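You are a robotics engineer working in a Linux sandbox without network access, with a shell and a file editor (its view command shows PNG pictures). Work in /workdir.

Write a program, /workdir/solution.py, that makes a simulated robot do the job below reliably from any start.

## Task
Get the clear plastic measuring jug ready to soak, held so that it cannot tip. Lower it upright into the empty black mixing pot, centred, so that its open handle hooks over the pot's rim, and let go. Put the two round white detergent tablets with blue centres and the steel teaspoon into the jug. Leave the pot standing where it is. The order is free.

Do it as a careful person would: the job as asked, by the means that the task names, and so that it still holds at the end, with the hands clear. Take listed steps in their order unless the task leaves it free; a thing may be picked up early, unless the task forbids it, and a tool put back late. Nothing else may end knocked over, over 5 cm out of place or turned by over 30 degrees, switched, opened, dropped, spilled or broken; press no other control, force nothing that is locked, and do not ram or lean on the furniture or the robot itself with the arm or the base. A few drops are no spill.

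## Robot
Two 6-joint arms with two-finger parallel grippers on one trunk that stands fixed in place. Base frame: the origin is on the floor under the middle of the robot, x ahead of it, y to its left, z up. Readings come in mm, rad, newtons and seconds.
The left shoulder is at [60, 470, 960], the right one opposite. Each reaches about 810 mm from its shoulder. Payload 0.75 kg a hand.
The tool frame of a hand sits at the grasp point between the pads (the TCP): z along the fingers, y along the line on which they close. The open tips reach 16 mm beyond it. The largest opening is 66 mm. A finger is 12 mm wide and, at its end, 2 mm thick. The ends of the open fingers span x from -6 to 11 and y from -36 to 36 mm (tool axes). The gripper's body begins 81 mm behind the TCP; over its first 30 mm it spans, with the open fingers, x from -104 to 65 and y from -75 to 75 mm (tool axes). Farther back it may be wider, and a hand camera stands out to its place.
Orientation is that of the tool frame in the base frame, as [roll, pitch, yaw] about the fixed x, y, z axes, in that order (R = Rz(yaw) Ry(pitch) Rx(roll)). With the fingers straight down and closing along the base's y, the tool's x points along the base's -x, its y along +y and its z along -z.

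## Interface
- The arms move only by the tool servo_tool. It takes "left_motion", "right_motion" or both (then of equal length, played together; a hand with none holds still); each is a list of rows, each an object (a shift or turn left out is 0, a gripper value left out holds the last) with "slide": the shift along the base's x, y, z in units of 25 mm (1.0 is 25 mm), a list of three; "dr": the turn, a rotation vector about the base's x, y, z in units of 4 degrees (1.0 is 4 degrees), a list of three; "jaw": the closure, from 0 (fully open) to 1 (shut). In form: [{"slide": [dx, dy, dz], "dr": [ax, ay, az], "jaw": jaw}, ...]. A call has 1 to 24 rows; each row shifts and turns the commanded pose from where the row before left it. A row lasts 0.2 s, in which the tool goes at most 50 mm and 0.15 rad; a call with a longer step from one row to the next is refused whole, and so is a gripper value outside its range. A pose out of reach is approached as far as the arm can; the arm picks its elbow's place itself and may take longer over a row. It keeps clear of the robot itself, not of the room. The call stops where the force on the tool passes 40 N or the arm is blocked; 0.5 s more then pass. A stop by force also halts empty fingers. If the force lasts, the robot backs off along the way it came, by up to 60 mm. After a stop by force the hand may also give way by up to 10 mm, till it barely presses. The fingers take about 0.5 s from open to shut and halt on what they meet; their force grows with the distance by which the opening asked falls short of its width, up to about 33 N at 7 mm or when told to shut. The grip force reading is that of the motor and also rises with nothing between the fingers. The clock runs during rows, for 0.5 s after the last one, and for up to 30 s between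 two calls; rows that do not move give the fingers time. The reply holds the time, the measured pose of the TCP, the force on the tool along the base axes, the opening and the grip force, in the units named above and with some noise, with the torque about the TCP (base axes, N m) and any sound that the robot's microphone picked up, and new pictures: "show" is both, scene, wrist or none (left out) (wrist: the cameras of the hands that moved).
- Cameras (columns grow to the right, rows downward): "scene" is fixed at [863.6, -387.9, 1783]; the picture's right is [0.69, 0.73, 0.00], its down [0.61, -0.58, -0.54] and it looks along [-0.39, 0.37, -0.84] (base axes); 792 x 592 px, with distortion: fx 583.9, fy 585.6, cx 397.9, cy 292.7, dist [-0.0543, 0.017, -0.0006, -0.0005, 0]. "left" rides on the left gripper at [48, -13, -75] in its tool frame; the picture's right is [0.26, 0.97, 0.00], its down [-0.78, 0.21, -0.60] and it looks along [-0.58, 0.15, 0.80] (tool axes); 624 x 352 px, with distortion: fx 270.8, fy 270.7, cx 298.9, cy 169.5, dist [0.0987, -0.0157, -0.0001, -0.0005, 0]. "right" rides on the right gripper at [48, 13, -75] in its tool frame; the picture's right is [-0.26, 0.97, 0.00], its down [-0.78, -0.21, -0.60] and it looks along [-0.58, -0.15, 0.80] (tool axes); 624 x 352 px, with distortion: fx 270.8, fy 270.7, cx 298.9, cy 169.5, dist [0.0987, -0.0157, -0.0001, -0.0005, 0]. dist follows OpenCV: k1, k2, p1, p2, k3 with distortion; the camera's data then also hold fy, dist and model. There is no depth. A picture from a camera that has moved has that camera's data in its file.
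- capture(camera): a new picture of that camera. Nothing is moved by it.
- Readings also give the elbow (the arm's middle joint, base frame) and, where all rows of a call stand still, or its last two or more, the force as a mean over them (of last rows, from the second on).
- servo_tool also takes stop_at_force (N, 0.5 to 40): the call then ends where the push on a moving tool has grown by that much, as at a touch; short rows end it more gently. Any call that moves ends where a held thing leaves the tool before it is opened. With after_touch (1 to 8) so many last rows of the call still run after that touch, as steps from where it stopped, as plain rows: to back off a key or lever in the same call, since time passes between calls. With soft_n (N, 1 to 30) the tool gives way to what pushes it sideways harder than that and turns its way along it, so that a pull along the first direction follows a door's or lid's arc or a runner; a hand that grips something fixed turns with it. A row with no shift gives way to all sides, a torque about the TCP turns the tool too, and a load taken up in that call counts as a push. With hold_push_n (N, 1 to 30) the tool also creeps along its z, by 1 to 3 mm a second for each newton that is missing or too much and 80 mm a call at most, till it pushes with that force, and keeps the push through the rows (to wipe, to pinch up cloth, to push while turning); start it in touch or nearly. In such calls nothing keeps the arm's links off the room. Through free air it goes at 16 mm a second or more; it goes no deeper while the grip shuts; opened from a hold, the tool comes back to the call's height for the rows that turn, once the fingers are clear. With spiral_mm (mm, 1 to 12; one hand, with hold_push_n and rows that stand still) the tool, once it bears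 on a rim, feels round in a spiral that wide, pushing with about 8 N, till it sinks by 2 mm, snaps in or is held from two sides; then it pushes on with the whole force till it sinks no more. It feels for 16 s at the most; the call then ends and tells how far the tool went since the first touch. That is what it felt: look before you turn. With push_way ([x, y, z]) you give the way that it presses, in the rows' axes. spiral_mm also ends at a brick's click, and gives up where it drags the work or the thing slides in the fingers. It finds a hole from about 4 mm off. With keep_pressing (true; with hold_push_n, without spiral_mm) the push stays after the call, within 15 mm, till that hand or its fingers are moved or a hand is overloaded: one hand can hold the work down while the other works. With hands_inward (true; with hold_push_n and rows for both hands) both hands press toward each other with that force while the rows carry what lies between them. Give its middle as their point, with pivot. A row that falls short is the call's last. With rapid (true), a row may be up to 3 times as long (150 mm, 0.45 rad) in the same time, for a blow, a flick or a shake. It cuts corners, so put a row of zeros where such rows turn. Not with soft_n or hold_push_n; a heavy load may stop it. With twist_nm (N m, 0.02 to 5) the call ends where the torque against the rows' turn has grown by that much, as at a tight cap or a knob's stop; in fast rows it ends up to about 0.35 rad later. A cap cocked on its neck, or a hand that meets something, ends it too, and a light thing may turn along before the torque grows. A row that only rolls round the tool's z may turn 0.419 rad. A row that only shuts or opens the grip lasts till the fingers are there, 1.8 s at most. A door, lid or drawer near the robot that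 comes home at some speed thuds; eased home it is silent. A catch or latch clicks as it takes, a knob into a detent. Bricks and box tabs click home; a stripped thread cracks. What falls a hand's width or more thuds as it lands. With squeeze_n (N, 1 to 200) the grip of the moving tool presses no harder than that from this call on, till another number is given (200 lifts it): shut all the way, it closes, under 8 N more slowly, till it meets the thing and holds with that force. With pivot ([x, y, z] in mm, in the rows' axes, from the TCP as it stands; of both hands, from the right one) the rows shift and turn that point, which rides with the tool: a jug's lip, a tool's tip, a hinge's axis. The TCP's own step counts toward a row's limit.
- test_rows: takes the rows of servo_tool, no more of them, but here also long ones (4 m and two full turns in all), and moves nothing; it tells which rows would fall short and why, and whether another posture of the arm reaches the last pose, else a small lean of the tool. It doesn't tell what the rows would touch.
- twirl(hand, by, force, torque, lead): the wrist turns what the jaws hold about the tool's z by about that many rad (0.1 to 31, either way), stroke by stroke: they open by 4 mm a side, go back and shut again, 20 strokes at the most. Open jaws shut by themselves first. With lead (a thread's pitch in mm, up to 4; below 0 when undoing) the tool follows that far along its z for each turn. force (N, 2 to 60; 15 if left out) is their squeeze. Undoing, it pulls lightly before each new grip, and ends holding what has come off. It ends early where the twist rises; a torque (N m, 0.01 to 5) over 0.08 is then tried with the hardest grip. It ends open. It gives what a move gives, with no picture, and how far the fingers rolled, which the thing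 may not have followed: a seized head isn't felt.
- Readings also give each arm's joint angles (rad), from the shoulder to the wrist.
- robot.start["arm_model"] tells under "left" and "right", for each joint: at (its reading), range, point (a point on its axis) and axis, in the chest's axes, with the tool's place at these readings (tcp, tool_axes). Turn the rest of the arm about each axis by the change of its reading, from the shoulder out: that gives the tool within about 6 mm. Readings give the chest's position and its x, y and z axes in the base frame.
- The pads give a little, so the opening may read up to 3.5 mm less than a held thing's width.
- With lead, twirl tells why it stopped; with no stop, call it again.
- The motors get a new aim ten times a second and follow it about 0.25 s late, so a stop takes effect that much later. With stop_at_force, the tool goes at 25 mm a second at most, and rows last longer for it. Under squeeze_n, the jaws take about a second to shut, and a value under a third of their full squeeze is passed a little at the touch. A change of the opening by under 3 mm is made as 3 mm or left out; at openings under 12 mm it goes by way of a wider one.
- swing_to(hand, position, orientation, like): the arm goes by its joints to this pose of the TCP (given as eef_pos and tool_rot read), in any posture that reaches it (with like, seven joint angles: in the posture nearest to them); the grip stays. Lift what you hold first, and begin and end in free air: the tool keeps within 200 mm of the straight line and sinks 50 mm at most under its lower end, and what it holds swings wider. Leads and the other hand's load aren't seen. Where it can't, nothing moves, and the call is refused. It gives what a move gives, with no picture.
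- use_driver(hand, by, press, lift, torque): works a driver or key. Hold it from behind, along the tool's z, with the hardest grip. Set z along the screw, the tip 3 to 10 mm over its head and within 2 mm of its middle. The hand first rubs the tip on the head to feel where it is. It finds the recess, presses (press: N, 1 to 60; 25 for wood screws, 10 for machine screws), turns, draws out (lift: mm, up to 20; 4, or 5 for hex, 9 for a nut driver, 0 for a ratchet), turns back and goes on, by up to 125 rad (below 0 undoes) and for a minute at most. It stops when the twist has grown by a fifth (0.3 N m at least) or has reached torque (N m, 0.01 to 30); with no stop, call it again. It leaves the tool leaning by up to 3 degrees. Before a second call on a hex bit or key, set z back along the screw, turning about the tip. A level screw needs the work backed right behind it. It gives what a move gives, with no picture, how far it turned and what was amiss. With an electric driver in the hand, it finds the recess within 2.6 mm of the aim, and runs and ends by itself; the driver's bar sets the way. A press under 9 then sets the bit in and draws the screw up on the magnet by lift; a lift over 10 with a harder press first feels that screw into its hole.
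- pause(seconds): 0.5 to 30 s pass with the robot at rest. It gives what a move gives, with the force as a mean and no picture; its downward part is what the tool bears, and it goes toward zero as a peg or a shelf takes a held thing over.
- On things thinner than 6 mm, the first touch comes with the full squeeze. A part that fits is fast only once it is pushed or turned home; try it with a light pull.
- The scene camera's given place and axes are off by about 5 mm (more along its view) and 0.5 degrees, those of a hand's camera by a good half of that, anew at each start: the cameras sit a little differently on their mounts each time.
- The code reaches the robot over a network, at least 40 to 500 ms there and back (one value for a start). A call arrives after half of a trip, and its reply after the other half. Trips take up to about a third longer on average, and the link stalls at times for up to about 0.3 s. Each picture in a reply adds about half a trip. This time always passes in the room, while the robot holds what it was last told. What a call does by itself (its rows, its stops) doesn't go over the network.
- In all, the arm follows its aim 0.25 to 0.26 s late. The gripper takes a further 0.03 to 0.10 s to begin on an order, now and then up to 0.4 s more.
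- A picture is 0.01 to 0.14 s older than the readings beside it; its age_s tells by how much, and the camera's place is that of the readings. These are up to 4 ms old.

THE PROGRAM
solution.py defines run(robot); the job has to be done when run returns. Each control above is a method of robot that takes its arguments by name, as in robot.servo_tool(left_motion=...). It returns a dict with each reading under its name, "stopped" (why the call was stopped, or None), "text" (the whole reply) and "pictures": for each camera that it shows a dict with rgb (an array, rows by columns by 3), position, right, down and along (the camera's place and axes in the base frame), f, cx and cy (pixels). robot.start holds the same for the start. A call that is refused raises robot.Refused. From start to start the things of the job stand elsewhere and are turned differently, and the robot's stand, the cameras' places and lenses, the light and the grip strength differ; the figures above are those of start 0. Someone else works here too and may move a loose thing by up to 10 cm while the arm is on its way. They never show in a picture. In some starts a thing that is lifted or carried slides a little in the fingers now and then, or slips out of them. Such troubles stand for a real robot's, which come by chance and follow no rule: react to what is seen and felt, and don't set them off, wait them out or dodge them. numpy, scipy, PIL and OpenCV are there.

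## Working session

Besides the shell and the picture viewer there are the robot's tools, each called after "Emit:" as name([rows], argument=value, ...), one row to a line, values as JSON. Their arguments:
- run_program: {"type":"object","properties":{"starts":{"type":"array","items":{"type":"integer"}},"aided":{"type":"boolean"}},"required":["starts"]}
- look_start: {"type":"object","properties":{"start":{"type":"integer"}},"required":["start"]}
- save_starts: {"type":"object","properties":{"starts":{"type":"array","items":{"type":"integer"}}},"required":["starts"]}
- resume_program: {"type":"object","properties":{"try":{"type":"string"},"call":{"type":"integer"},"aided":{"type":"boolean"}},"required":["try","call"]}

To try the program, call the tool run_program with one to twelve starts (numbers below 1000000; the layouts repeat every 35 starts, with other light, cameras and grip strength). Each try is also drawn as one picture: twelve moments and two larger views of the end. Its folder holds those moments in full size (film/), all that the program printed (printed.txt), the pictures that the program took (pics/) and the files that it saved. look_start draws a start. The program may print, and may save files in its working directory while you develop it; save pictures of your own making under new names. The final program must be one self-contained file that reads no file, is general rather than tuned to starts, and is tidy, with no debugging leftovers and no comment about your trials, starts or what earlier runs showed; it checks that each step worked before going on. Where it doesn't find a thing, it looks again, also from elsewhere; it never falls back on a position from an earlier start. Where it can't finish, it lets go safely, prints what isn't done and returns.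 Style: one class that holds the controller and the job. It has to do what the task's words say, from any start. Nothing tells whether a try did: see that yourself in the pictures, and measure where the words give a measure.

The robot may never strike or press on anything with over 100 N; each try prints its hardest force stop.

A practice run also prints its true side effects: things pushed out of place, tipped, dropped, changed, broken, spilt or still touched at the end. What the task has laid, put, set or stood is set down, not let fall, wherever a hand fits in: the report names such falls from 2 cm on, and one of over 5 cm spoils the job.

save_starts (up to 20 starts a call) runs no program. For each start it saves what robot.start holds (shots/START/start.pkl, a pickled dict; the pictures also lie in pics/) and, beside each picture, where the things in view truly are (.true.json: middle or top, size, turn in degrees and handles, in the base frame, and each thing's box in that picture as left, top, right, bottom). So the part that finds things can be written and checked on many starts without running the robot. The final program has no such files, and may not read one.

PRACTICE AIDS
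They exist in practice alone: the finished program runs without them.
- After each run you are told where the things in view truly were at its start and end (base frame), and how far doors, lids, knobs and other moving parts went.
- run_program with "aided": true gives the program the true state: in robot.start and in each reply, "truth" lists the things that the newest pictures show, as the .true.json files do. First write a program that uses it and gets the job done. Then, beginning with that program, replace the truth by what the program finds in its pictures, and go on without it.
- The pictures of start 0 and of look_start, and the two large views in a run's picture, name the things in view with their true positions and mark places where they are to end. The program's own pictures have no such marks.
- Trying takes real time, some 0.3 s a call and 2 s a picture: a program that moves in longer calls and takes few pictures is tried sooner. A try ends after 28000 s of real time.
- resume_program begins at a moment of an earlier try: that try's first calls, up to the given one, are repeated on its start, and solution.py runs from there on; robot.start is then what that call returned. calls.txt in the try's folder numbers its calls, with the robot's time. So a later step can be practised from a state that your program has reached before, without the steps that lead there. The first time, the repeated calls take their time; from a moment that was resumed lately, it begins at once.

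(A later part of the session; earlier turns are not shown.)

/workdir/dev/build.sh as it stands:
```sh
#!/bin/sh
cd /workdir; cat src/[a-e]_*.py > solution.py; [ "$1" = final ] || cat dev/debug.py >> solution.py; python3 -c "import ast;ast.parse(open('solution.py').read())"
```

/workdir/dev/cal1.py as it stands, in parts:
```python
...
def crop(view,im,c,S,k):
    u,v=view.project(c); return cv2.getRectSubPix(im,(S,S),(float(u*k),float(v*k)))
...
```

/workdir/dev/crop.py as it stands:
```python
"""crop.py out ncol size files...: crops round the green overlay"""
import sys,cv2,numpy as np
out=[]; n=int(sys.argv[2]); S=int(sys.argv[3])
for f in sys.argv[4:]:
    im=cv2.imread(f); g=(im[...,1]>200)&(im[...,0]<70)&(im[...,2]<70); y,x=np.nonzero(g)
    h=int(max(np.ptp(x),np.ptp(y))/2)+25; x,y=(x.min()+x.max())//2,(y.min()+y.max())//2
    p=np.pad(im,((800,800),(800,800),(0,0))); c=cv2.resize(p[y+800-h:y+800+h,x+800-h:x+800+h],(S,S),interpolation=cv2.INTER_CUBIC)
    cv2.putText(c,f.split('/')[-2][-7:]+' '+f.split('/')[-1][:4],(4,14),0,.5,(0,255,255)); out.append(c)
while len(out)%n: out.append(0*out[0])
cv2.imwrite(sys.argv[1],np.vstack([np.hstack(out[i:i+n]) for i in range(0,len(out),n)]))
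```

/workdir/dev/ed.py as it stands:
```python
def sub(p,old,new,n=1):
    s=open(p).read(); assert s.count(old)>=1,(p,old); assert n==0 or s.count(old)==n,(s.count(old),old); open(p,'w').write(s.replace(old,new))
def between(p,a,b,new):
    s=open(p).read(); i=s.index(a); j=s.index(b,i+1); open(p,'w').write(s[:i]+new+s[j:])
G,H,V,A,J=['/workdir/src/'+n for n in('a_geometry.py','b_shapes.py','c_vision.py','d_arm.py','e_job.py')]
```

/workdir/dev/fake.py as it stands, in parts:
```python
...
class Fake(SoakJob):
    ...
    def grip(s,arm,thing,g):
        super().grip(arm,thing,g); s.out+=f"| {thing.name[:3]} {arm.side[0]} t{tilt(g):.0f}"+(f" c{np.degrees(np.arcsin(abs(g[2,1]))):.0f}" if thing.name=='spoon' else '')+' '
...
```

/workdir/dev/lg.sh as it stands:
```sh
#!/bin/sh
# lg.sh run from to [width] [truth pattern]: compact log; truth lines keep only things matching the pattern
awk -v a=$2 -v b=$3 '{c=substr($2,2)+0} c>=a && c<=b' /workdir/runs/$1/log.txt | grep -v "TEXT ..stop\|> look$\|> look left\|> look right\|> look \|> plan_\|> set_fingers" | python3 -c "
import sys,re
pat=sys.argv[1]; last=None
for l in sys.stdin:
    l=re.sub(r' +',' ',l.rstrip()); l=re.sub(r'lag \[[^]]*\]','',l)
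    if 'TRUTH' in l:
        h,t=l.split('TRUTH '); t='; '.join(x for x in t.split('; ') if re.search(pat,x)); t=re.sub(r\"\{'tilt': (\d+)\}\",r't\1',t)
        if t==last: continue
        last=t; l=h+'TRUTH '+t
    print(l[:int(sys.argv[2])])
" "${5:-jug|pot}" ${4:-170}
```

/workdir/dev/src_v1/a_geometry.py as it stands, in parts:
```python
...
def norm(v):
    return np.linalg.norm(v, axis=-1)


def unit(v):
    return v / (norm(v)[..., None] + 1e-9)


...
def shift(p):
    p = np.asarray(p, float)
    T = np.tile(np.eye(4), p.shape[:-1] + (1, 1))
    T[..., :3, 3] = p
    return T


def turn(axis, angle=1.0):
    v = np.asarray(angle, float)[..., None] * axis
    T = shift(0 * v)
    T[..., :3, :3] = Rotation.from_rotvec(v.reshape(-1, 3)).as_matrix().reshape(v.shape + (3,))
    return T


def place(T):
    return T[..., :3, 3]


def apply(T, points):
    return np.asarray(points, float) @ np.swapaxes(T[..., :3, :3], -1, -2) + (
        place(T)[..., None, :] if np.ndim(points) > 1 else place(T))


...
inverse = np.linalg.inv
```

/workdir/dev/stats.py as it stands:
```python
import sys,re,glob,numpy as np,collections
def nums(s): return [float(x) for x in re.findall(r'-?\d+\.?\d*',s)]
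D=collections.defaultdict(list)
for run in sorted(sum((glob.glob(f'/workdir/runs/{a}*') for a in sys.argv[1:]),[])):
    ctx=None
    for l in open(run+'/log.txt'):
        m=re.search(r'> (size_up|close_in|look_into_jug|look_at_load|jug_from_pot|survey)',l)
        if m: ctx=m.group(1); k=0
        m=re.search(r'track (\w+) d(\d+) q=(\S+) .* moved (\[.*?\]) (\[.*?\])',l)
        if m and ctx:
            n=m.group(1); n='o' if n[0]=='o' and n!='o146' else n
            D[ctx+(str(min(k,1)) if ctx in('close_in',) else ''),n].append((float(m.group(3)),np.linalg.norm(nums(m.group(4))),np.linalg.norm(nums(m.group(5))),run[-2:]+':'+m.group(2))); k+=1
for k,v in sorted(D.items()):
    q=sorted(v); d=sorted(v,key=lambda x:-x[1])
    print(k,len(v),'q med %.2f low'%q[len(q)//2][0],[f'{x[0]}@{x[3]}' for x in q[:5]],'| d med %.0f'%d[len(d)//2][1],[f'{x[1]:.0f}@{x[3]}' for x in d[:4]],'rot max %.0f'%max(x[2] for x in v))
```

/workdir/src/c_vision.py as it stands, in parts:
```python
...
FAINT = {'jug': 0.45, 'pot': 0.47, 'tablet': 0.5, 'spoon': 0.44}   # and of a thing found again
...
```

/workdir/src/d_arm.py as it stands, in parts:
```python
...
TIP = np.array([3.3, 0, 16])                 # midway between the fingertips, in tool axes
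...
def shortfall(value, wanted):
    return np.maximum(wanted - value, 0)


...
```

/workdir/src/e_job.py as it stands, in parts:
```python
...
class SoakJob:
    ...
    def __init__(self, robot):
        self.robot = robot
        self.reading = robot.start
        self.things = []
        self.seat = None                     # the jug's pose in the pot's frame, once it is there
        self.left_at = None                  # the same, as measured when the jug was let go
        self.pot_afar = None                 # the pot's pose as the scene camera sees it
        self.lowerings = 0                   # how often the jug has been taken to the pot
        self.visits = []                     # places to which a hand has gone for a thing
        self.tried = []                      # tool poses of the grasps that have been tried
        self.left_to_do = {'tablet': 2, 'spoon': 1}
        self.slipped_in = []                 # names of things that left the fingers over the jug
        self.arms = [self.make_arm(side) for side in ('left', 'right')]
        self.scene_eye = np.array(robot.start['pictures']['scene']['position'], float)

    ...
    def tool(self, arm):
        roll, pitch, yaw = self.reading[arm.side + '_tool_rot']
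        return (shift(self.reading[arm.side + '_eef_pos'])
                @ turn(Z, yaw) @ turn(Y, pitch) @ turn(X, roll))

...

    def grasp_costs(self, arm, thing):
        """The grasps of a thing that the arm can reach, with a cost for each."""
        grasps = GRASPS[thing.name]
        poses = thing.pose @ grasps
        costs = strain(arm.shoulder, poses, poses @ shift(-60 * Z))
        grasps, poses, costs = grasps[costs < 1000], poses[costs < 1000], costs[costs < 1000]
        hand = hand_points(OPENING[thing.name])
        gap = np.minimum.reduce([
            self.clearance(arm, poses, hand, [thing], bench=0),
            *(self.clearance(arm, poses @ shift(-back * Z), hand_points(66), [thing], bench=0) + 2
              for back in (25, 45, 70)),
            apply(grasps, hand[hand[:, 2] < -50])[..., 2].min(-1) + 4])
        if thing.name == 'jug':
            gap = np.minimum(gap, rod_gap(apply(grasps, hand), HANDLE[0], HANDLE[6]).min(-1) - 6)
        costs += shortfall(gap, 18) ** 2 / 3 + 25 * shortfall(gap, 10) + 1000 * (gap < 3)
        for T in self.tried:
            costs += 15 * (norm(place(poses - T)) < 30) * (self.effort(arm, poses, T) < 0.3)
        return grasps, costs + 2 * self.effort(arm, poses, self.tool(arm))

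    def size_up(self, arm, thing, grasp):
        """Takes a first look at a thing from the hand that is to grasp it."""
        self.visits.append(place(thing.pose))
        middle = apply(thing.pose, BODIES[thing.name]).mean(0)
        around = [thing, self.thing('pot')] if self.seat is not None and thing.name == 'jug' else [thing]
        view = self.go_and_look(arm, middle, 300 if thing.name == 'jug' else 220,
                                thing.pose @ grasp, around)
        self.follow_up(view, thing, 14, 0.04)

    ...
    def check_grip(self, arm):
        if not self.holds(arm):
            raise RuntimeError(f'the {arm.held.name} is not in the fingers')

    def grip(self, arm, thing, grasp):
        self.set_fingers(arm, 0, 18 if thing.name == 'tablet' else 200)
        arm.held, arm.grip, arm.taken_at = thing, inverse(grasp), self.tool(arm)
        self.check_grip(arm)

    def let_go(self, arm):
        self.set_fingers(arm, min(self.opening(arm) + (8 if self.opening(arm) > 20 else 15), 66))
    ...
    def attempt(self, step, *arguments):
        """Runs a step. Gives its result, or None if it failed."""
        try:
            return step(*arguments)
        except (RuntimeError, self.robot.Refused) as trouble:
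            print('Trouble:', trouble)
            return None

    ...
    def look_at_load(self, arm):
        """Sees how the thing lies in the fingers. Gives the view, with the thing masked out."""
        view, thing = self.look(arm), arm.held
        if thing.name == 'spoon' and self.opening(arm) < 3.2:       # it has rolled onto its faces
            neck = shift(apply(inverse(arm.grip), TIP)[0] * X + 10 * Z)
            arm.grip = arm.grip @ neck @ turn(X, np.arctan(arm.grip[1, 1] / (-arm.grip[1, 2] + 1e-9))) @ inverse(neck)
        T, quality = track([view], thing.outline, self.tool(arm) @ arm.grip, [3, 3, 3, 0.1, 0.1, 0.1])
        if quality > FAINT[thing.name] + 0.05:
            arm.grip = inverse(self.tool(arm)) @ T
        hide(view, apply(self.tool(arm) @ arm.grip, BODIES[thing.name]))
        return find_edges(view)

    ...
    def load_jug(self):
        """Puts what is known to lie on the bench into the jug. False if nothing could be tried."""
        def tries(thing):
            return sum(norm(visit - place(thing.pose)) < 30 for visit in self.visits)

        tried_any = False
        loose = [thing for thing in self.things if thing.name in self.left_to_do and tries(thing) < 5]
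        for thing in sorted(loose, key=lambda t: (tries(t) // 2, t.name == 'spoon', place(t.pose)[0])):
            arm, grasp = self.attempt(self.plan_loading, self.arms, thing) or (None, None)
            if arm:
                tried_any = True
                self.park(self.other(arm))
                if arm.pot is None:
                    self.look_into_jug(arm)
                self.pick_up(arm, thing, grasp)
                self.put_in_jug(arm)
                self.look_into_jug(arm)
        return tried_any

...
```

View /tmp/a.jpg

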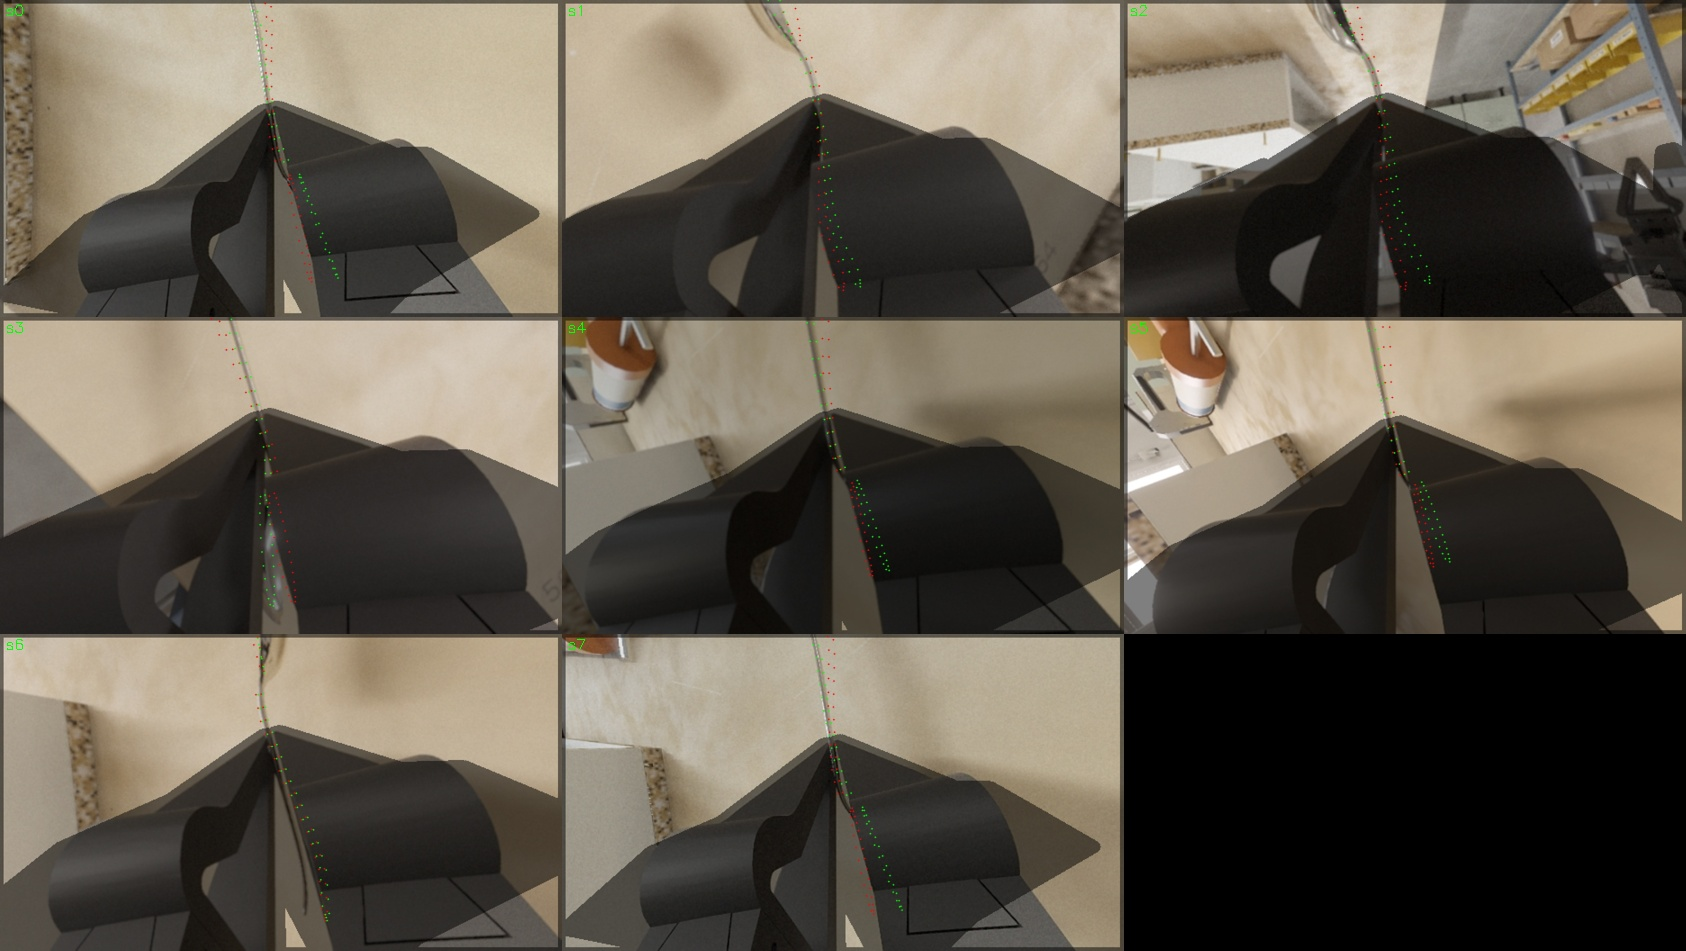

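```bash
cd /workdir; cat > /tmp/e.py <<'E'
exec(open('dev/ed.py').read())
sub(J,"""            neck = shift(apply(inverse(arm.grip), TIP)[0] * X + 10 * Z)
            arm.grip = arm.grip @ neck @ turn(X, np.arctan(arm.grip[1, 1] / (-arm.grip[1, 2] + 1e-9))) @ inverse(neck)
""","""            roll = turn(X, np.arctan(arm.grip[1, 1] / (1e-9 - arm.grip[1, 2])))
            arm.grip = arm.grip @ shift(10 * Z) @ roll @ shift(-10 * Z)
""")
sub(J,"if quality > FAINT[thing.name] + 0.05:","if quality > FAINT[thing.name]:")
sub(J,"self.visits = []                     # places to which a hand has gone for a thing","self.visits = []                     # arm and place, whenever a hand went for a thing in vain")
sub(J,"self.visits.append(place(thing.pose))","self.visits.append((arm, place(thing.pose)))")
sub(J,"""        for T in self.tried:
""","""        sight = unit(place(thing.pose) - place(poses @ shift(-26 * Z) @ arm.camera))
        costs += 150 * shortfall(-sight[:, 2], 0.5) * (thing.name == 'spoon')
        costs += 100 * self.failures(thing, [arm])
        for T in self.tried:
""")
sub(J,"""    def grasp_costs(self, arm, thing):""",'''    def failures(self, thing, arms):
        """How often these arms went for a thing where it lies now, and did not get hold of it."""
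        return sum(any(arm is a for a in arms) and norm(at - place(thing.pose)) < 30
                   for arm, at in self.visits)

    def grasp_costs(self, arm, thing):''')
sub(J,"""        arm.held, arm.grip, arm.taken_at = thing, inverse(grasp), self.tool(arm)
        self.check_grip(arm)
""","""        arm.held, arm.grip, arm.taken_at = thing, inverse(grasp), self.tool(arm)
        self.check_grip(arm)
        self.visits.pop()
""")
between(J,"        def tries(thing):","            arm, grasp = self.attempt(self.plan_loading","""        def order(thing):
            return self.failures(thing, self.arms), thing.name == 'spoon', place(thing.pose)[0]

        tried_any = False
        loose = [thing for thing in self.things if thing.name in self.left_to_do and order(thing)[0] < 5]
        for thing in sorted(loose, key=order):
""")
E
python3 /tmp/e.py; export OMP_NUM_THREADS=1; (python3 dev/fake.py 0 35 1 > /tmp/f1.txt 2>&1 &  python3 dev/fake.py 0 35 2 > /tmp/f2.txt 2>&1; wait); cat /tmp/f1.txt /tmp/f2.txt | grep '!\|Trouble\|Not\|rror' | sed 's/low[0-9]* //g; s/go_through.//g' | cut -c1-230
```

```text
 3 [tablet>[651. -42.]] | jug l t39 | tab r t9 | tab r t48 | spo r t46 c24  !bend 57 travel/put_in_jug/tablet 
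 5 [jug>[561.  72.]] | jug r t57 | tab r t3 | tab r t33 | spo r t45 c39  !things 12 glide/jug !bend 28 seat_jug/jug 
 6 [tablet>[689. -80.]] | jug l t36 | tab r t15 | tab r t51 | spo r t42 c15  !bend 51 travel/put_in_jug/tablet !body-bench 10 glide/tablet 
 7 [tablet>[557. -42.]] | jug l t51 | tab r t18 | tab r t51 | spo r t40 c3  !bend 34 travel/put_in_jug/tablet !body-bench 10 glide/tablet 
11 [tablet>[ 677. -102.]] | jug r t54 | tab r t21 | tab r t48 | spo r t43 c18  !things 10 glide/jug !bend 58 travel/put_in_jug/tablet 
12 [pot>[424. 228.]] | jug l t24 | tab l t36 | tab l t54 | spo l t48 c18  !things 3 glide/tablet !bend 48 travel/put_in_jug/tablet !body-bench 4 glide/tablet !carcass -11 travel/close_in/tablet 
16 [jug>[634.  73.]] | jug l t48 | tab r t9 | tab r t48 | spo r t39 c27  !things 11 glide/tablet !carcass 12 glide/jug 
22 [spoon>[ 755. -216.]] | jug l t57 | tab r t33 | tab r t33 | spo r t48 c39  !things 9 glide/tablet !bend 33 travel/put_in_jug/tablet !body-bench 8 glide/spoon 
23 [pot>[490. -27.]] | jug l t57 | tab r t15 | tab r t51 | spo r t35 c0  !body-bench 10 glide/tablet 
24 [tablet>[697.  -8.]] | jug l t51 | tab r t21 | spo r t38 c15  Not done: 1 tablet(s) not put into the jug Trouble: no hand can take the tablet to the jug 
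29 [tablet>[653.   1.]] | jug l t36 | tab r t12 | tab l t51 | spo r t43 c33  !bend 33 travel/put_in_jug/tablet !body-bench 10 glide/tablet 
30 [tablet>[ 583. -163.]] | jug l t39 | tab r t18 | tab r t42 | spo r t46 c42  !bend 60 travel/put_in_jug/spoon 
31 [tablet>[660.   1.]] | jug l t45 | tab r t33 | tab l t51 | spo r t30 c3  !bend 28 travel/put_in_jug/tablet !body-bench 10 glide/tablet !carcass 12 travel/close_in/tablet 
33 [jug>[560. 157.]] | jug l t48 | tab r t42 | tab r t42 | spo r t35 c3  !things 12 glide/tablet !bend 51 travel/put_in_jug/tablet 
 1 [spoon>[ 763. -210.]] | jug l t48 | tab r t12 | tab r t27 | spo r t50 c33  !bend 28 travel/put_in_jug/spoon !body-bench 8 glide/spoon !carcass 30 rise/spoon 
 5 [tablet>[655. -74.]] | jug r t54 | tab r t3 | tab r t51 | spo r t45 c39  !things 7 seat_jug/jug !bend 60 travel/put_in_jug/tablet !body-bench 10 glide/tablet 
11 [tablet>[ 606. -209.]] | jug r t54 | tab r t21 | tab r t18 | spo r t39 c18  !things 10 glide/jug 
12 [pot>[361. 289.]] | jug l t24 | tab l t3 | spo l t48 c18  !bend 55 travel/put_in_jug/spoon !body-bench 9 glide/spoon Not done: 1 tablet(s) not put into the jug Trouble: no hand can take the tablet to the jug 
16 [spoon>[ 638. -226.]] | jug l t36 | tab r t9 | tab r t39 | spo r t40 c21  !body-bench 11 glide/spoon 
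20 [tablet>[524. -25.]] | jug l t42 | tab r t51 | tab r t39 | spo r t40 c0  !body-bench 10 glide/tablet 
22 [tablet>[ 619. -243.]] | jug l t57 | tab r t42 | tab r t18 | spo r t44 c21  !things 11 glide/tablet !bend 59 seat_jug/jug 
23 [tablet>[ 728. -141.]] | jug l t57 | tab r t15 | tab r t51 | spo r t35 c0  !things 9 glide/tablet !bend 48 travel/put_in_jug/tablet !body-bench 10 glide/tablet 
24 [spoon>[ 604. -122.]] | jug l t51 | tab r t21 | tab r t36 | spo r t40 c21  !things 10 glide/tablet !bend 51 travel/put_in_jug/tablet !body-bench 11 glide/spoon 
28 [tablet>[564. -34.]] | jug l t45 | tab r t33 | tab r t51 | spo r t35 c18  !bend 60 travel/put_in_jug/tablet !body-bench 10 glide/tablet 
30 [tablet>[ 549. -101.]] | jug l t39 | tab r t6 | tab r t21 | spo r t46 c42  !bend 60 travel/put_in_jug/spoon 
```

```bash
cd /workdir; dev/build.sh; python3 -c "import ast;ast.parse(open('solution.py').read())"
```

```text
(no output)
```

Emit:
run_program(starts=[56,58,59,60,61,62,63,64,66,67,69,47], aided=true)

```text
start 56: the program ran to its end; ended at 252 s after 151 calls; force stops 0; side effects: none; picture: runs/020_start56/film.png
truly, at the start (base frame, mm): measuring jug middle [599.0, 147.0, 932.0], turned 66.0 degrees; mixing pot middle [382.0, 16.0, 927.0], turned -133.0 degrees; detergent tablet middle [643.0, -92.0, 868.0], turned 45.0 degrees; detergent tablet middle [515.0, -93.0, 868.0], turned 149.0 degrees; teaspoon middle [713.0, -193.0, 867.0], turned 142.0 degrees
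truly, at the end (base frame, mm): measuring jug middle [392.0, 31.0, 961.0], turned 64.0 degrees; mixing pot middle [384.0, 15.0, 927.0], turned -133.0 degrees; detergent tablet middle [381.0, 23.0, 917.0], turned 68.0 degrees; teaspoon middle [384.0, 20.0, 943.0], turned 70.0 degrees
truly, parts that move: front right carcass screw slides from -1 (shut) to 23 (open) mm: 0 at the start, 0 to 0 on the way, 0 at the end; back right carcass screw slides from -1 (shut) to 23 (open) mm: 0 at the start, 0 to 0 on the way, 0 at the end; vice jaw slides from -2 (shut) to 55 (open) mm: -2 at the start, -2 to -2 on the way, -2 at the end; vice handle turns from 0 (shut) to 4900 (open) degrees: 0 at the start, 0 to 0 on the way, 0 at the end; sealant gun rod slides from -1 (shut) to 70 (open) mm: -0 at the start, -0 to -0 on the way, -0 at the end
Done: the jug stands in the pot, with both tablets and the teaspoon in it.

start 58: the program ran to its end; ended at 289 s after 158 calls; force stops 0; side effects: none; picture: runs/020_start58/film.png
truly, at the start (base frame, mm): measuring jug middle [539.0, 141.0, 932.0], turned -68.0 degrees; mixing pot middle [440.0, -45.0, 927.0], turned -111.0 degrees; detergent tablet middle [643.0, -92.0, 868.0], turned 45.0 degrees; detergent tablet middle [585.0, -211.0, 868.0], turned 114.0 degrees; teaspoon middle [655.0, -240.0, 867.0], turned 53.0 degrees
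truly, at the end (base frame, mm): measuring jug middle [445.0, -64.0, 952.0], turned -83.0 degrees; mixing pot middle [441.0, -46.0, 927.0], turned -111.0 degrees; detergent tablet middle [417.0, -74.0, 903.0], turned 138.0 degrees; teaspoon middle [453.0, -49.0, 937.0], turned -114.0 degrees
truly, parts that move: front right carcass screw slides from -1 (shut) to 23 (open) mm: 0 at the start, 0 to 0 on the way, 0 at the end; back right carcass screw slides from -1 (shut) to 23 (open) mm: 0 at the start, 0 to 0 on the way, 0 at the end; vice jaw slides from -2 (shut) to 55 (open) mm: -2 at the start, -2 to -2 on the way, -2 at the end; vice handle turns from 0 (shut) to 4900 (open) degrees: 0 at the start, 0 to 0 on the way, 0 at the end; sealant gun rod slides from -1 (shut) to 70 (open) mm: -0 at the start, -0 to -0 on the way, -0 at the end
Done: the jug stands in the pot, with both tablets and the teaspoon in it.

start 59: the program ran to its end; ended at 303 s after 149 calls; force stops 0; side effects: none; picture: runs/020_start59/film.png
truly, at the start (base frame, mm): measuring jug middle [547.0, 142.0, 932.0], turned -91.0 degrees; mixing pot middle [409.0, -30.0, 927.0], turned -159.0 degrees; detergent tablet middle [643.0, -92.0, 868.0], turned 45.0 degrees; detergent tablet middle [500.0, -134.0, 868.0], turned -83.0 degrees; teaspoon middle [606.0, -199.0, 867.0], turned 106.0 degrees
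truly, at the end (base frame, mm): measuring jug middle [394.0, -41.0, 962.0], turned -150.0 degrees; mixing pot middle [410.0, -31.0, 927.0], turned -159.0 degrees; detergent tablet middle [433.0, -24.0, 902.0], turned 164.0 degrees; teaspoon middle [430.0, -32.0, 952.0], turned -120.0 degrees
truly, parts that move: front right carcass screw slides from -1 (shut) to 23 (open) mm: 0 at the start, 0 to 0 on the way, 0 at the end; back right carcass screw slides from -1 (shut) to 23 (open) mm: 0 at the start, 0 to 0 on the way, 0 at the end; vice jaw slides from -2 (shut) to 55 (open) mm: -2 at the start, -2 to -2 on the way, -2 at the end; vice handle turns from 0 (shut) to 4900 (open) degrees: 0 at the start, 0 to 0 on the way, 0 at the end; sealant gun rod slides from -1 (shut) to 70 (open) mm: -0 at the start, -0 to -0 on the way, -0 at the end
Done: the jug stands in the pot, with both tablets and the teaspoon in it.

start 60: the program ran to its end; ended at 270 s after 140 calls; force stops 0; side effects: none; picture: runs/020_start60/film.png
truly, at the start (base frame, mm): measuring jug middle [552.0, 167.0, 932.0], turned -78.0 degrees; mixing pot middle [370.0, 30.0, 927.0], turned 118.0 degrees; detergent tablet middle [643.0, -92.0, 868.0], turned 45.0 degrees; detergent tablet middle [494.0, -139.0, 868.0], turned 107.0 degrees; teaspoon middle [642.0, -229.0, 867.0], turned 7.0 degrees
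truly, at the end (base frame, mm): measuring jug middle [372.0, 11.0, 952.0], turned -91.0 degrees; mixing pot middle [373.0, 29.0, 927.0], turned 116.0 degrees; teaspoon middle [373.0, 57.0, 963.0], turned -87.0 degrees
truly, parts that move: front right carcass screw slides from -1 (shut) to 23 (open) mm: 0 at the start, 0 to 0 on the way, 0 at the end; back right carcass screw slides from -1 (shut) to 23 (open) mm: 0 at the start, 0 to 0 on the way, 0 at the end; vice jaw slides from -2 (shut) to 55 (open) mm: -2 at the start, -2 to -2 on the way, -2 at the end; vice handle turns from 0 (shut) to 4900 (open) degrees: 0 at the start, 0 to 0 on the way, 0 at the end; sealant gun rod slides from -1 (shut) to 70 (open) mm: -0 at the start, -0 to -0 on the way, -0 at the end
Done: the jug stands in the pot, with both tablets and the teaspoon in it.

start 61: the program ran to its end; ended at 279 s after 150 calls; force stops 0; side effects: none; picture: runs/020_start61/film.png
truly, at the start (base frame, mm): measuring jug middle [523.0, 98.0, 932.0], turned -16.0 degrees; mixing pot middle [388.0, -39.0, 927.0], turned -136.0 degrees; detergent tablet middle [643.0, -163.0, 868.0], turned 45.0 degrees; detergent tablet middle [496.0, -238.0, 868.0], turned -119.0 degrees; teaspoon middle [588.0, -195.0, 867.0], turned 139.0 degrees
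truly, at the end (base frame, mm): measuring jug middle [403.0, -49.0, 952.0], turned -32.0 degrees; mixing pot middle [389.0, -39.0, 927.0], turned -136.0 degrees; detergent tablet middle [404.0, -62.0, 891.0], turned 87.0 degrees; detergent tablet middle [382.0, -26.0, 892.0], turned 12.0 degrees; teaspoon middle [388.0, -39.0, 934.0], turned 77.0 degrees
truly, parts that move: front right carcass screw slides from -1 (shut) to 23 (open) mm: 0 at the start, 0 to 0 on the way, 0 at the end; vice jaw slides from -2 (shut) to 55 (open) mm: -2 at the start, -2 to -2 on the way, -2 at the end; vice handle turns from 0 (shut) to 4900 (open) degrees: 0 at the start, 0 to 0 on the way, 0 at the end; sealant gun rod slides from -1 (shut) to 70 (open) mm: -0 at the start, -0 to -0 on the way, -0 at the end; back right carcass screw slides from -1 (shut) to 23 (open) mm: 0 at the start, 0 to 0 on the way, 0 at the end
Done: the jug stands in the pot, with both tablets and the teaspoon in it.

start 62: the program ran to its end; ended at 316 s after 184 calls; force stops 0; side effects: none; picture: runs/020_start62/film.png
truly, at the start (base frame, mm): measuring jug middle [589.0, 48.0, 932.0], turned -142.0 degrees; mixing pot middle [377.0, -86.0, 927.0], turned 51.0 degrees; detergent tablet middle [643.0, -163.0, 868.0], turned 45.0 degrees; detergent tablet middle [540.0, -109.0, 868.0], turned -68.0 degrees; teaspoon middle [592.0, -274.0, 867.0], turned 139.0 degrees
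truly, at the end (base frame, mm): measuring jug middle [363.0, -95.0, 960.0], turned -148.0 degrees; mixing pot middle [379.0, -85.0, 927.0], turned 51.0 degrees; detergent tablet middle [386.0, -109.0, 899.0], turned 93.0 degrees; detergent tablet middle [351.0, -79.0, 899.0], turned 109.0 degrees; teaspoon middle [372.0, -83.0, 942.0], turned 67.0 degrees
truly, parts that move: front right carcass screw slides from -1 (shut) to 23 (open) mm: 0 at the start, 0 to 0 on the way, 0 at the end; back right carcass screw slides from -1 (shut) to 23 (open) mm: 0 at the start, 0 to 0 on the way, 0 at the end; vice jaw slides from -2 (shut) to 55 (open) mm: -2 at the start, -2 to -2 on the way, -2 at the end; sealant gun rod slides from -1 (shut) to 70 (open) mm: -0 at the start, -0 to -0 on the way, -0 at the end; vice handle turns from 0 (shut) to 4900 (open) degrees: 0 at the start, 0 to 0 on the way, 0 at the end
Trouble: the jug is not seen over the pot
Done: the jug stands in the pot, with both tablets and the teaspoon in it.

start 63: the program ran to its end; ended at 258 s after 146 calls; force stops 0; side effects: none; picture: runs/020_start63/film.png
truly, at the start (base frame, mm): measuring jug middle [574.0, 151.0, 932.0], turned -16.0 degrees; mixing pot middle [422.0, -14.0, 927.0], turned 121.0 degrees; detergent tablet middle [643.0, -92.0, 868.0], turned 45.0 degrees; detergent tablet middle [510.0, -113.0, 868.0], turned -165.0 degrees; teaspoon middle [535.0, -219.0, 867.0], turned 138.0 degrees
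truly, at the end (base frame, mm): measuring jug middle [441.0, -15.0, 952.0], turned -5.0 degrees; mixing pot middle [424.0, -15.0, 927.0], turned 122.0 degrees; detergent tablet middle [425.0, -31.0, 892.0], turned 120.0 degrees; detergent tablet middle [412.0, 9.0, 893.0], turned 39.0 degrees; teaspoon middle [451.0, 2.0, 965.0], turned -126.0 degrees
truly, parts that move: front right carcass screw slides from -1 (shut) to 23 (open) mm: 0 at the start, 0 to 0 on the way, 0 at the end; front left carcass screw slides from -1 (shut) to 23 (open) mm: 0 at the start, 0 to 0 on the way, 0 at the end; back right carcass screw slides from -1 (shut) to 23 (open) mm: 0 at the start, 0 to 0 on the way, 0 at the end; vice jaw slides from -2 (shut) to 55 (open) mm: -2 at the start, -2 to -2 on the way, -2 at the end; vice handle turns from 0 (shut) to 4900 (open) degrees: 0 at the start, 0 to 0 on the way, 0 at the end; sealant gun rod slides from -1 (shut) to 70 (open) mm: -0 at the start, -0 to -0 on the way, -0 at the end
Done: the jug stands in the pot, with both tablets and the teaspoon in it.

start 64: the program ran to its end; ended at 252 s after 142 calls; force stops 0; side effects: none; picture: runs/020_start64/film.png
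truly, at the start (base frame, mm): measuring jug middle [498.0, 124.0, 932.0], turned 125.0 degrees; mixing pot middle [361.0, 16.0, 927.0], turned -127.0 degrees; detergent tablet middle [643.0, -92.0, 868.0], turned 45.0 degrees; detergent tablet middle [423.0, -112.0, 868.0], turned -169.0 degrees; teaspoon middle [713.0, -256.0, 867.0], turned -91.0 degrees
truly, at the end (base frame, mm): measuring jug middle [353.0, 34.0, 962.0], turned 121.0 degrees; mixing pot middle [361.0, 18.0, 927.0], turned -127.0 degrees; detergent tablet middle [349.0, 0.0, 902.0], turned -72.0 degrees; teaspoon middle [362.0, 24.0, 944.0], turned 36.0 degrees
truly, parts that move: front right carcass screw slides from -1 (shut) to 23 (open) mm: 0 at the start, 0 to 0 on the way, 0 at the end; vice jaw slides from -2 (shut) to 55 (open) mm: -2 at the start, -2 to -2 on the way, -2 at the end; back right carcass screw slides from -1 (shut) to 23 (open) mm: 0 at the start, 0 to 0 on the way, 0 at the end; sealant gun rod slides from -1 (shut) to 70 (open) mm: -0 at the start, -0 to -0 on the way, -0 at the end; vice handle turns from 0 (shut) to 4900 (open) degrees: 0 at the start, 0 to 0 on the way, 0 at the end; sealant gun trigger slides from 0 (shut) to 20 (open) mm: -0 at the start, -0 to -0 on the way, -0 at the end
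Done: the jug stands in the pot, with both tablets and the teaspoon in it.

start 66: the program ran to its end; ended at 605 s after 292 calls; force stops 0; side effects: none; picture: runs/020_start66/film.png
truly, at the start (base frame, mm): measuring jug middle [458.0, 231.0, 932.0], turned 78.0 degrees; mixing pot middle [405.0, -9.0, 927.0], turned -54.0 degrees; detergent tablet middle [608.0, -57.0, 868.0], turned 45.0 degrees; detergent tablet middle [542.0, -76.0, 868.0], turned 2.0 degrees; teaspoon middle [575.0, -211.0, 867.0], turned 23.0 degrees; vice handle middle [497.0, -507.0, 777.0], turned to 0.0 degrees (shut 0.0, open 4900.0); vice jaw middle [582.0, -422.0, 813.0], slid to -2.0 (shut -2.0, open 55.0)
truly, at the end (base frame, mm): measuring jug middle [411.0, 8.0, 952.0], turned 77.0 degrees; mixing pot middle [407.0, -10.0, 927.0], turned -53.0 degrees; detergent tablet middle [432.0, -20.0, 892.0], turned -27.0 degrees; detergent tablet middle [383.0, -25.0, 903.0], turned 138.0 degrees; teaspoon middle [402.0, 13.0, 939.0], turned -150.0 degrees; vice handle middle [497.0, -507.0, 777.0], turned to 0.0 degrees (shut 0.0, open 4900.0)
truly, parts that move: vice handle turns from 0 (shut) to 4900 (open) degrees: 0 at the start, 0 to 0 on the way, 0 at the end; vice jaw slides from -2 (shut) to 55 (open) mm: -2 at the start, -2 to -2 on the way, -2 at the end; front right carcass screw slides from -1 (shut) to 23 (open) mm: 0 at the start, 0 to 0 on the way, 0 at the end; back right carcass screw slides from -1 (shut) to 23 (open) mm: 0 at the start, 0 to 0 on the way, 0 at the end; sealant gun rod slides from -1 (shut) to 70 (open) mm: -0 at the start, -0 to -0 on the way, -0 at the end
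Trouble: the tablet is not in the fingers
Trouble: the tablet is not in the fingers
Trouble: the tablet is not in the fingers
Trouble: the tablet is not in the fingers
Trouble: the tablet is not in the fingers
Trouble: the tablet is not in the fingers
Trouble: the tablet is not in the fingers
Trouble: the tablet is not in the fingers
Done: the jug stands in the pot, with both tablets and the teaspoon in it.

start 67: the program ran to its end; ended at 238 s after 139 calls; force stops 0; side effects: none; picture: runs/020_start67/film.png
truly, at the start (base frame, mm): measuring jug middle [482.0, 122.0, 932.0], turned 46.0 degrees; mixing pot middle [416.0, -98.0, 927.0], turned 22.0 degrees; detergent tablet middle [643.0, -163.0, 868.0], turned 45.0 degrees; detergent tablet middle [482.0, -224.0, 868.0], turned 113.0 degrees; teaspoon middle [612.0, -269.0, 867.0], turned 179.0 degrees
truly, at the end (base frame, mm): measuring jug middle [431.0, -86.0, 963.0], turned 36.0 degrees; mixing pot middle [417.0, -98.0, 927.0], turned 22.0 degrees; detergent tablet middle [437.0, -126.0, 914.0], turned 33.0 degrees; detergent tablet middle [403.0, -102.0, 903.0], turned 29.0 degrees; teaspoon middle [425.0, -81.0, 953.0], turned 106.0 degrees
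truly, parts that move: front right carcass screw slides from -1 (shut) to 23 (open) mm: 0 at the start, 0 to 0 on the way, 0 at the end; back right carcass screw slides from -1 (shut) to 23 (open) mm: 0 at the start, 0 to 0 on the way, 0 at the end; vice jaw slides from -2 (shut) to 55 (open) mm: -2 at the start, -2 to -2 on the way, -2 at the end; vice handle turns from 0 (shut) to 4900 (open) degrees: 0 at the start, 0 to 0 on the way, 0 at the end; sealant gun rod slides from -1 (shut) to 70 (open) mm: -0 at the start, -0 to -0 on the way, -0 at the end
Done: the jug stands in the pot, with both tablets and the teaspoon in it.

start 69: the program ran to its end; ended at 271 s after 137 calls; force stops 0; side effects: none; picture: runs/020_start69/film.png
truly, at the start (base frame, mm): measuring jug middle [510.0, 210.0, 932.0], turned -101.0 degrees; mixing pot middle [322.0, 41.0, 927.0], turned 126.0 degrees; detergent tablet middle [643.0, -92.0, 868.0], turned 45.0 degrees; detergent tablet middle [484.0, -163.0, 868.0], turned 90.0 degrees; teaspoon middle [645.0, -277.0, 867.0], turned 100.0 degrees
truly, at the end (base frame, mm): measuring jug middle [318.0, 24.0, 952.0], turned -104.0 degrees; mixing pot middle [322.0, 41.0, 927.0], turned 127.0 degrees; detergent tablet middle [342.0, 23.0, 891.0], turned -141.0 degrees; teaspoon middle [320.0, 47.0, 933.0], turned -102.0 degrees
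truly, parts that move: front right carcass screw slides from -1 (shut) to 23 (open) mm: 0 at the start, 0 to 0 on the way, 0 at the end; vice jaw slides from -2 (shut) to 55 (open) mm: -2 at the start, -2 to -2 on the way, -2 at the end; vice handle turns from 0 (shut) to 4900 (open) degrees: 0 at the start, 0 to 0 on the way, 0 at the end; back right carcass screw slides from -1 (shut) to 23 (open) mm: 0 at the start, 0 to 0 on the way, 0 at the end; sealant gun rod slides from -1 (shut) to 70 (open) mm: -0 at the start, -0 to -0 on the way, -0 at the end
Done: the jug stands in the pot, with both tablets and the teaspoon in it.

start 47: the program ran to its end; ended at 288 s after 151 calls; force stops 0; side effects: none; picture: runs/020_start47/film.png
truly, at the start (base frame, mm): measuring jug middle [592.0, 264.0, 932.0], turned -35.0 degrees; mixing pot middle [380.0, 223.0, 927.0], turned -139.0 degrees; detergent tablet middle [643.0, 120.0, 868.0], turned 45.0 degrees; detergent tablet middle [444.0, 102.0, 868.0], turned -82.0 degrees; teaspoon middle [587.0, -1.0, 867.0], turned -176.0 degrees
truly, at the end (base frame, mm): measuring jug middle [397.0, 227.0, 952.0], turned 15.0 degrees; mixing pot middle [380.0, 223.0, 927.0], turned -139.0 degrees; detergent tablet middle [414.0, 228.0, 903.0], turned -78.0 degrees; teaspoon middle [385.0, 225.0, 932.0], turned 57.0 degrees
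truly, parts that move: front right carcass screw slides from -1 (shut) to 23 (open) mm: 0 at the start, 0 to 0 on the way, 0 at the end; back right carcass screw slides from -1 (shut) to 23 (open) mm: 0 at the start, 0 to 0 on the way, 0 at the end; vice jaw slides from -2 (shut) to 55 (open) mm: -2 at the start, -2 to -2 on the way, -2 at the end; vice handle turns from 0 (shut) to 4900 (open) degrees: 0 at the start, 0 to 0 on the way, 0 at the end; sealant gun rod slides from -1 (shut) to 70 (open) mm: -0 at the start, -0 to -0 on the way, -0 at the end
Done: the jug stands in the pot, with both tablets and the teaspoon in it.
```

```bash
cd /workdir; ls; ls runs | tail -20; python3 dev/sum.py 020; wc -l src/*.py
```

```text
dev
pics
runs
shots
solution.py
src
start0
019_start45
019_start48
019_start49
019_start50
019_start51
019_start52
019_start53
019_start54
020_start47
020_start56
020_start58
020_start59
020_start60
020_start61
020_start62
020_start63
020_start64
020_start66
020_start67
020_start69
47 w2.7; c47 held h24 t1.6/20,2; c51 free h22 t2.1/20,2 END t2
56 w2.6; c45 held h31 t1.4/30,1; c49 free h31 t1.6/30,1 END t1
58 w8.8; c60 held h28 t1.3/28,1; c64 free h28 t1.7/26,2 END t2
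59 w3.4; c51 held h32 t1.6/32,1; c55 free h32 t2.1/32,1 END t1
60 w2.8; c48 POT[3, 0]; c49 held h24 t1.9/22,2; c53 free h24 t2.3/22,2 END t1
61 w4.2; c49 held h27 t0.3/26,1; c53 free h27 t0.2/26,1 END t3
62 w9.9; c23 [seat_jug] the jug is not seen over the pot; w8.4; c61 held h141 t3.3/142,4; c67 free h159 t0.5/160,1; c98 held h30 t1.7/28,1; c102 free h30 t1.9/28,1 END t1
63 w6.2; c51 held h22 t1.0/22,1; c55 free h22 t1.0/22,1 END t2
64 w4.0; c45 held h33 t0.2/32,1; c49 free h33 t0.4/32,1 END t1
66 w5.1; c46 held h24 t0.9/22,0; c50 free h24 t1.3/22,0; c66 [tablet] the tablet is not in the fingers; c84 [tablet] the tablet is not in the fingers; c138 [tablet] the tablet is not in the fingers; c157 [tablet] the tablet is not in the fingers; c175 [tablet] the tablet is not in the fingers; c192 [tablet] the tablet is not in the fingers; c240 [tablet] the tablet is not in the fingers; c258 [tablet] the tablet is not in the fingers END t1
67 w6.7; c44 held h34 t0.3/32,1; c48 free h33 t0.7/32,1 END t1
69 w3.9; c46 held h20 t0.5/20,1; c50 free h22 t0.6/20,1 END t2
   83 src/a_geometry.py
  105 src/b_shapes.py
  273 src/c_vision.py
  152 src/d_arm.py
  755 src/e_job.py
 1368 total
```

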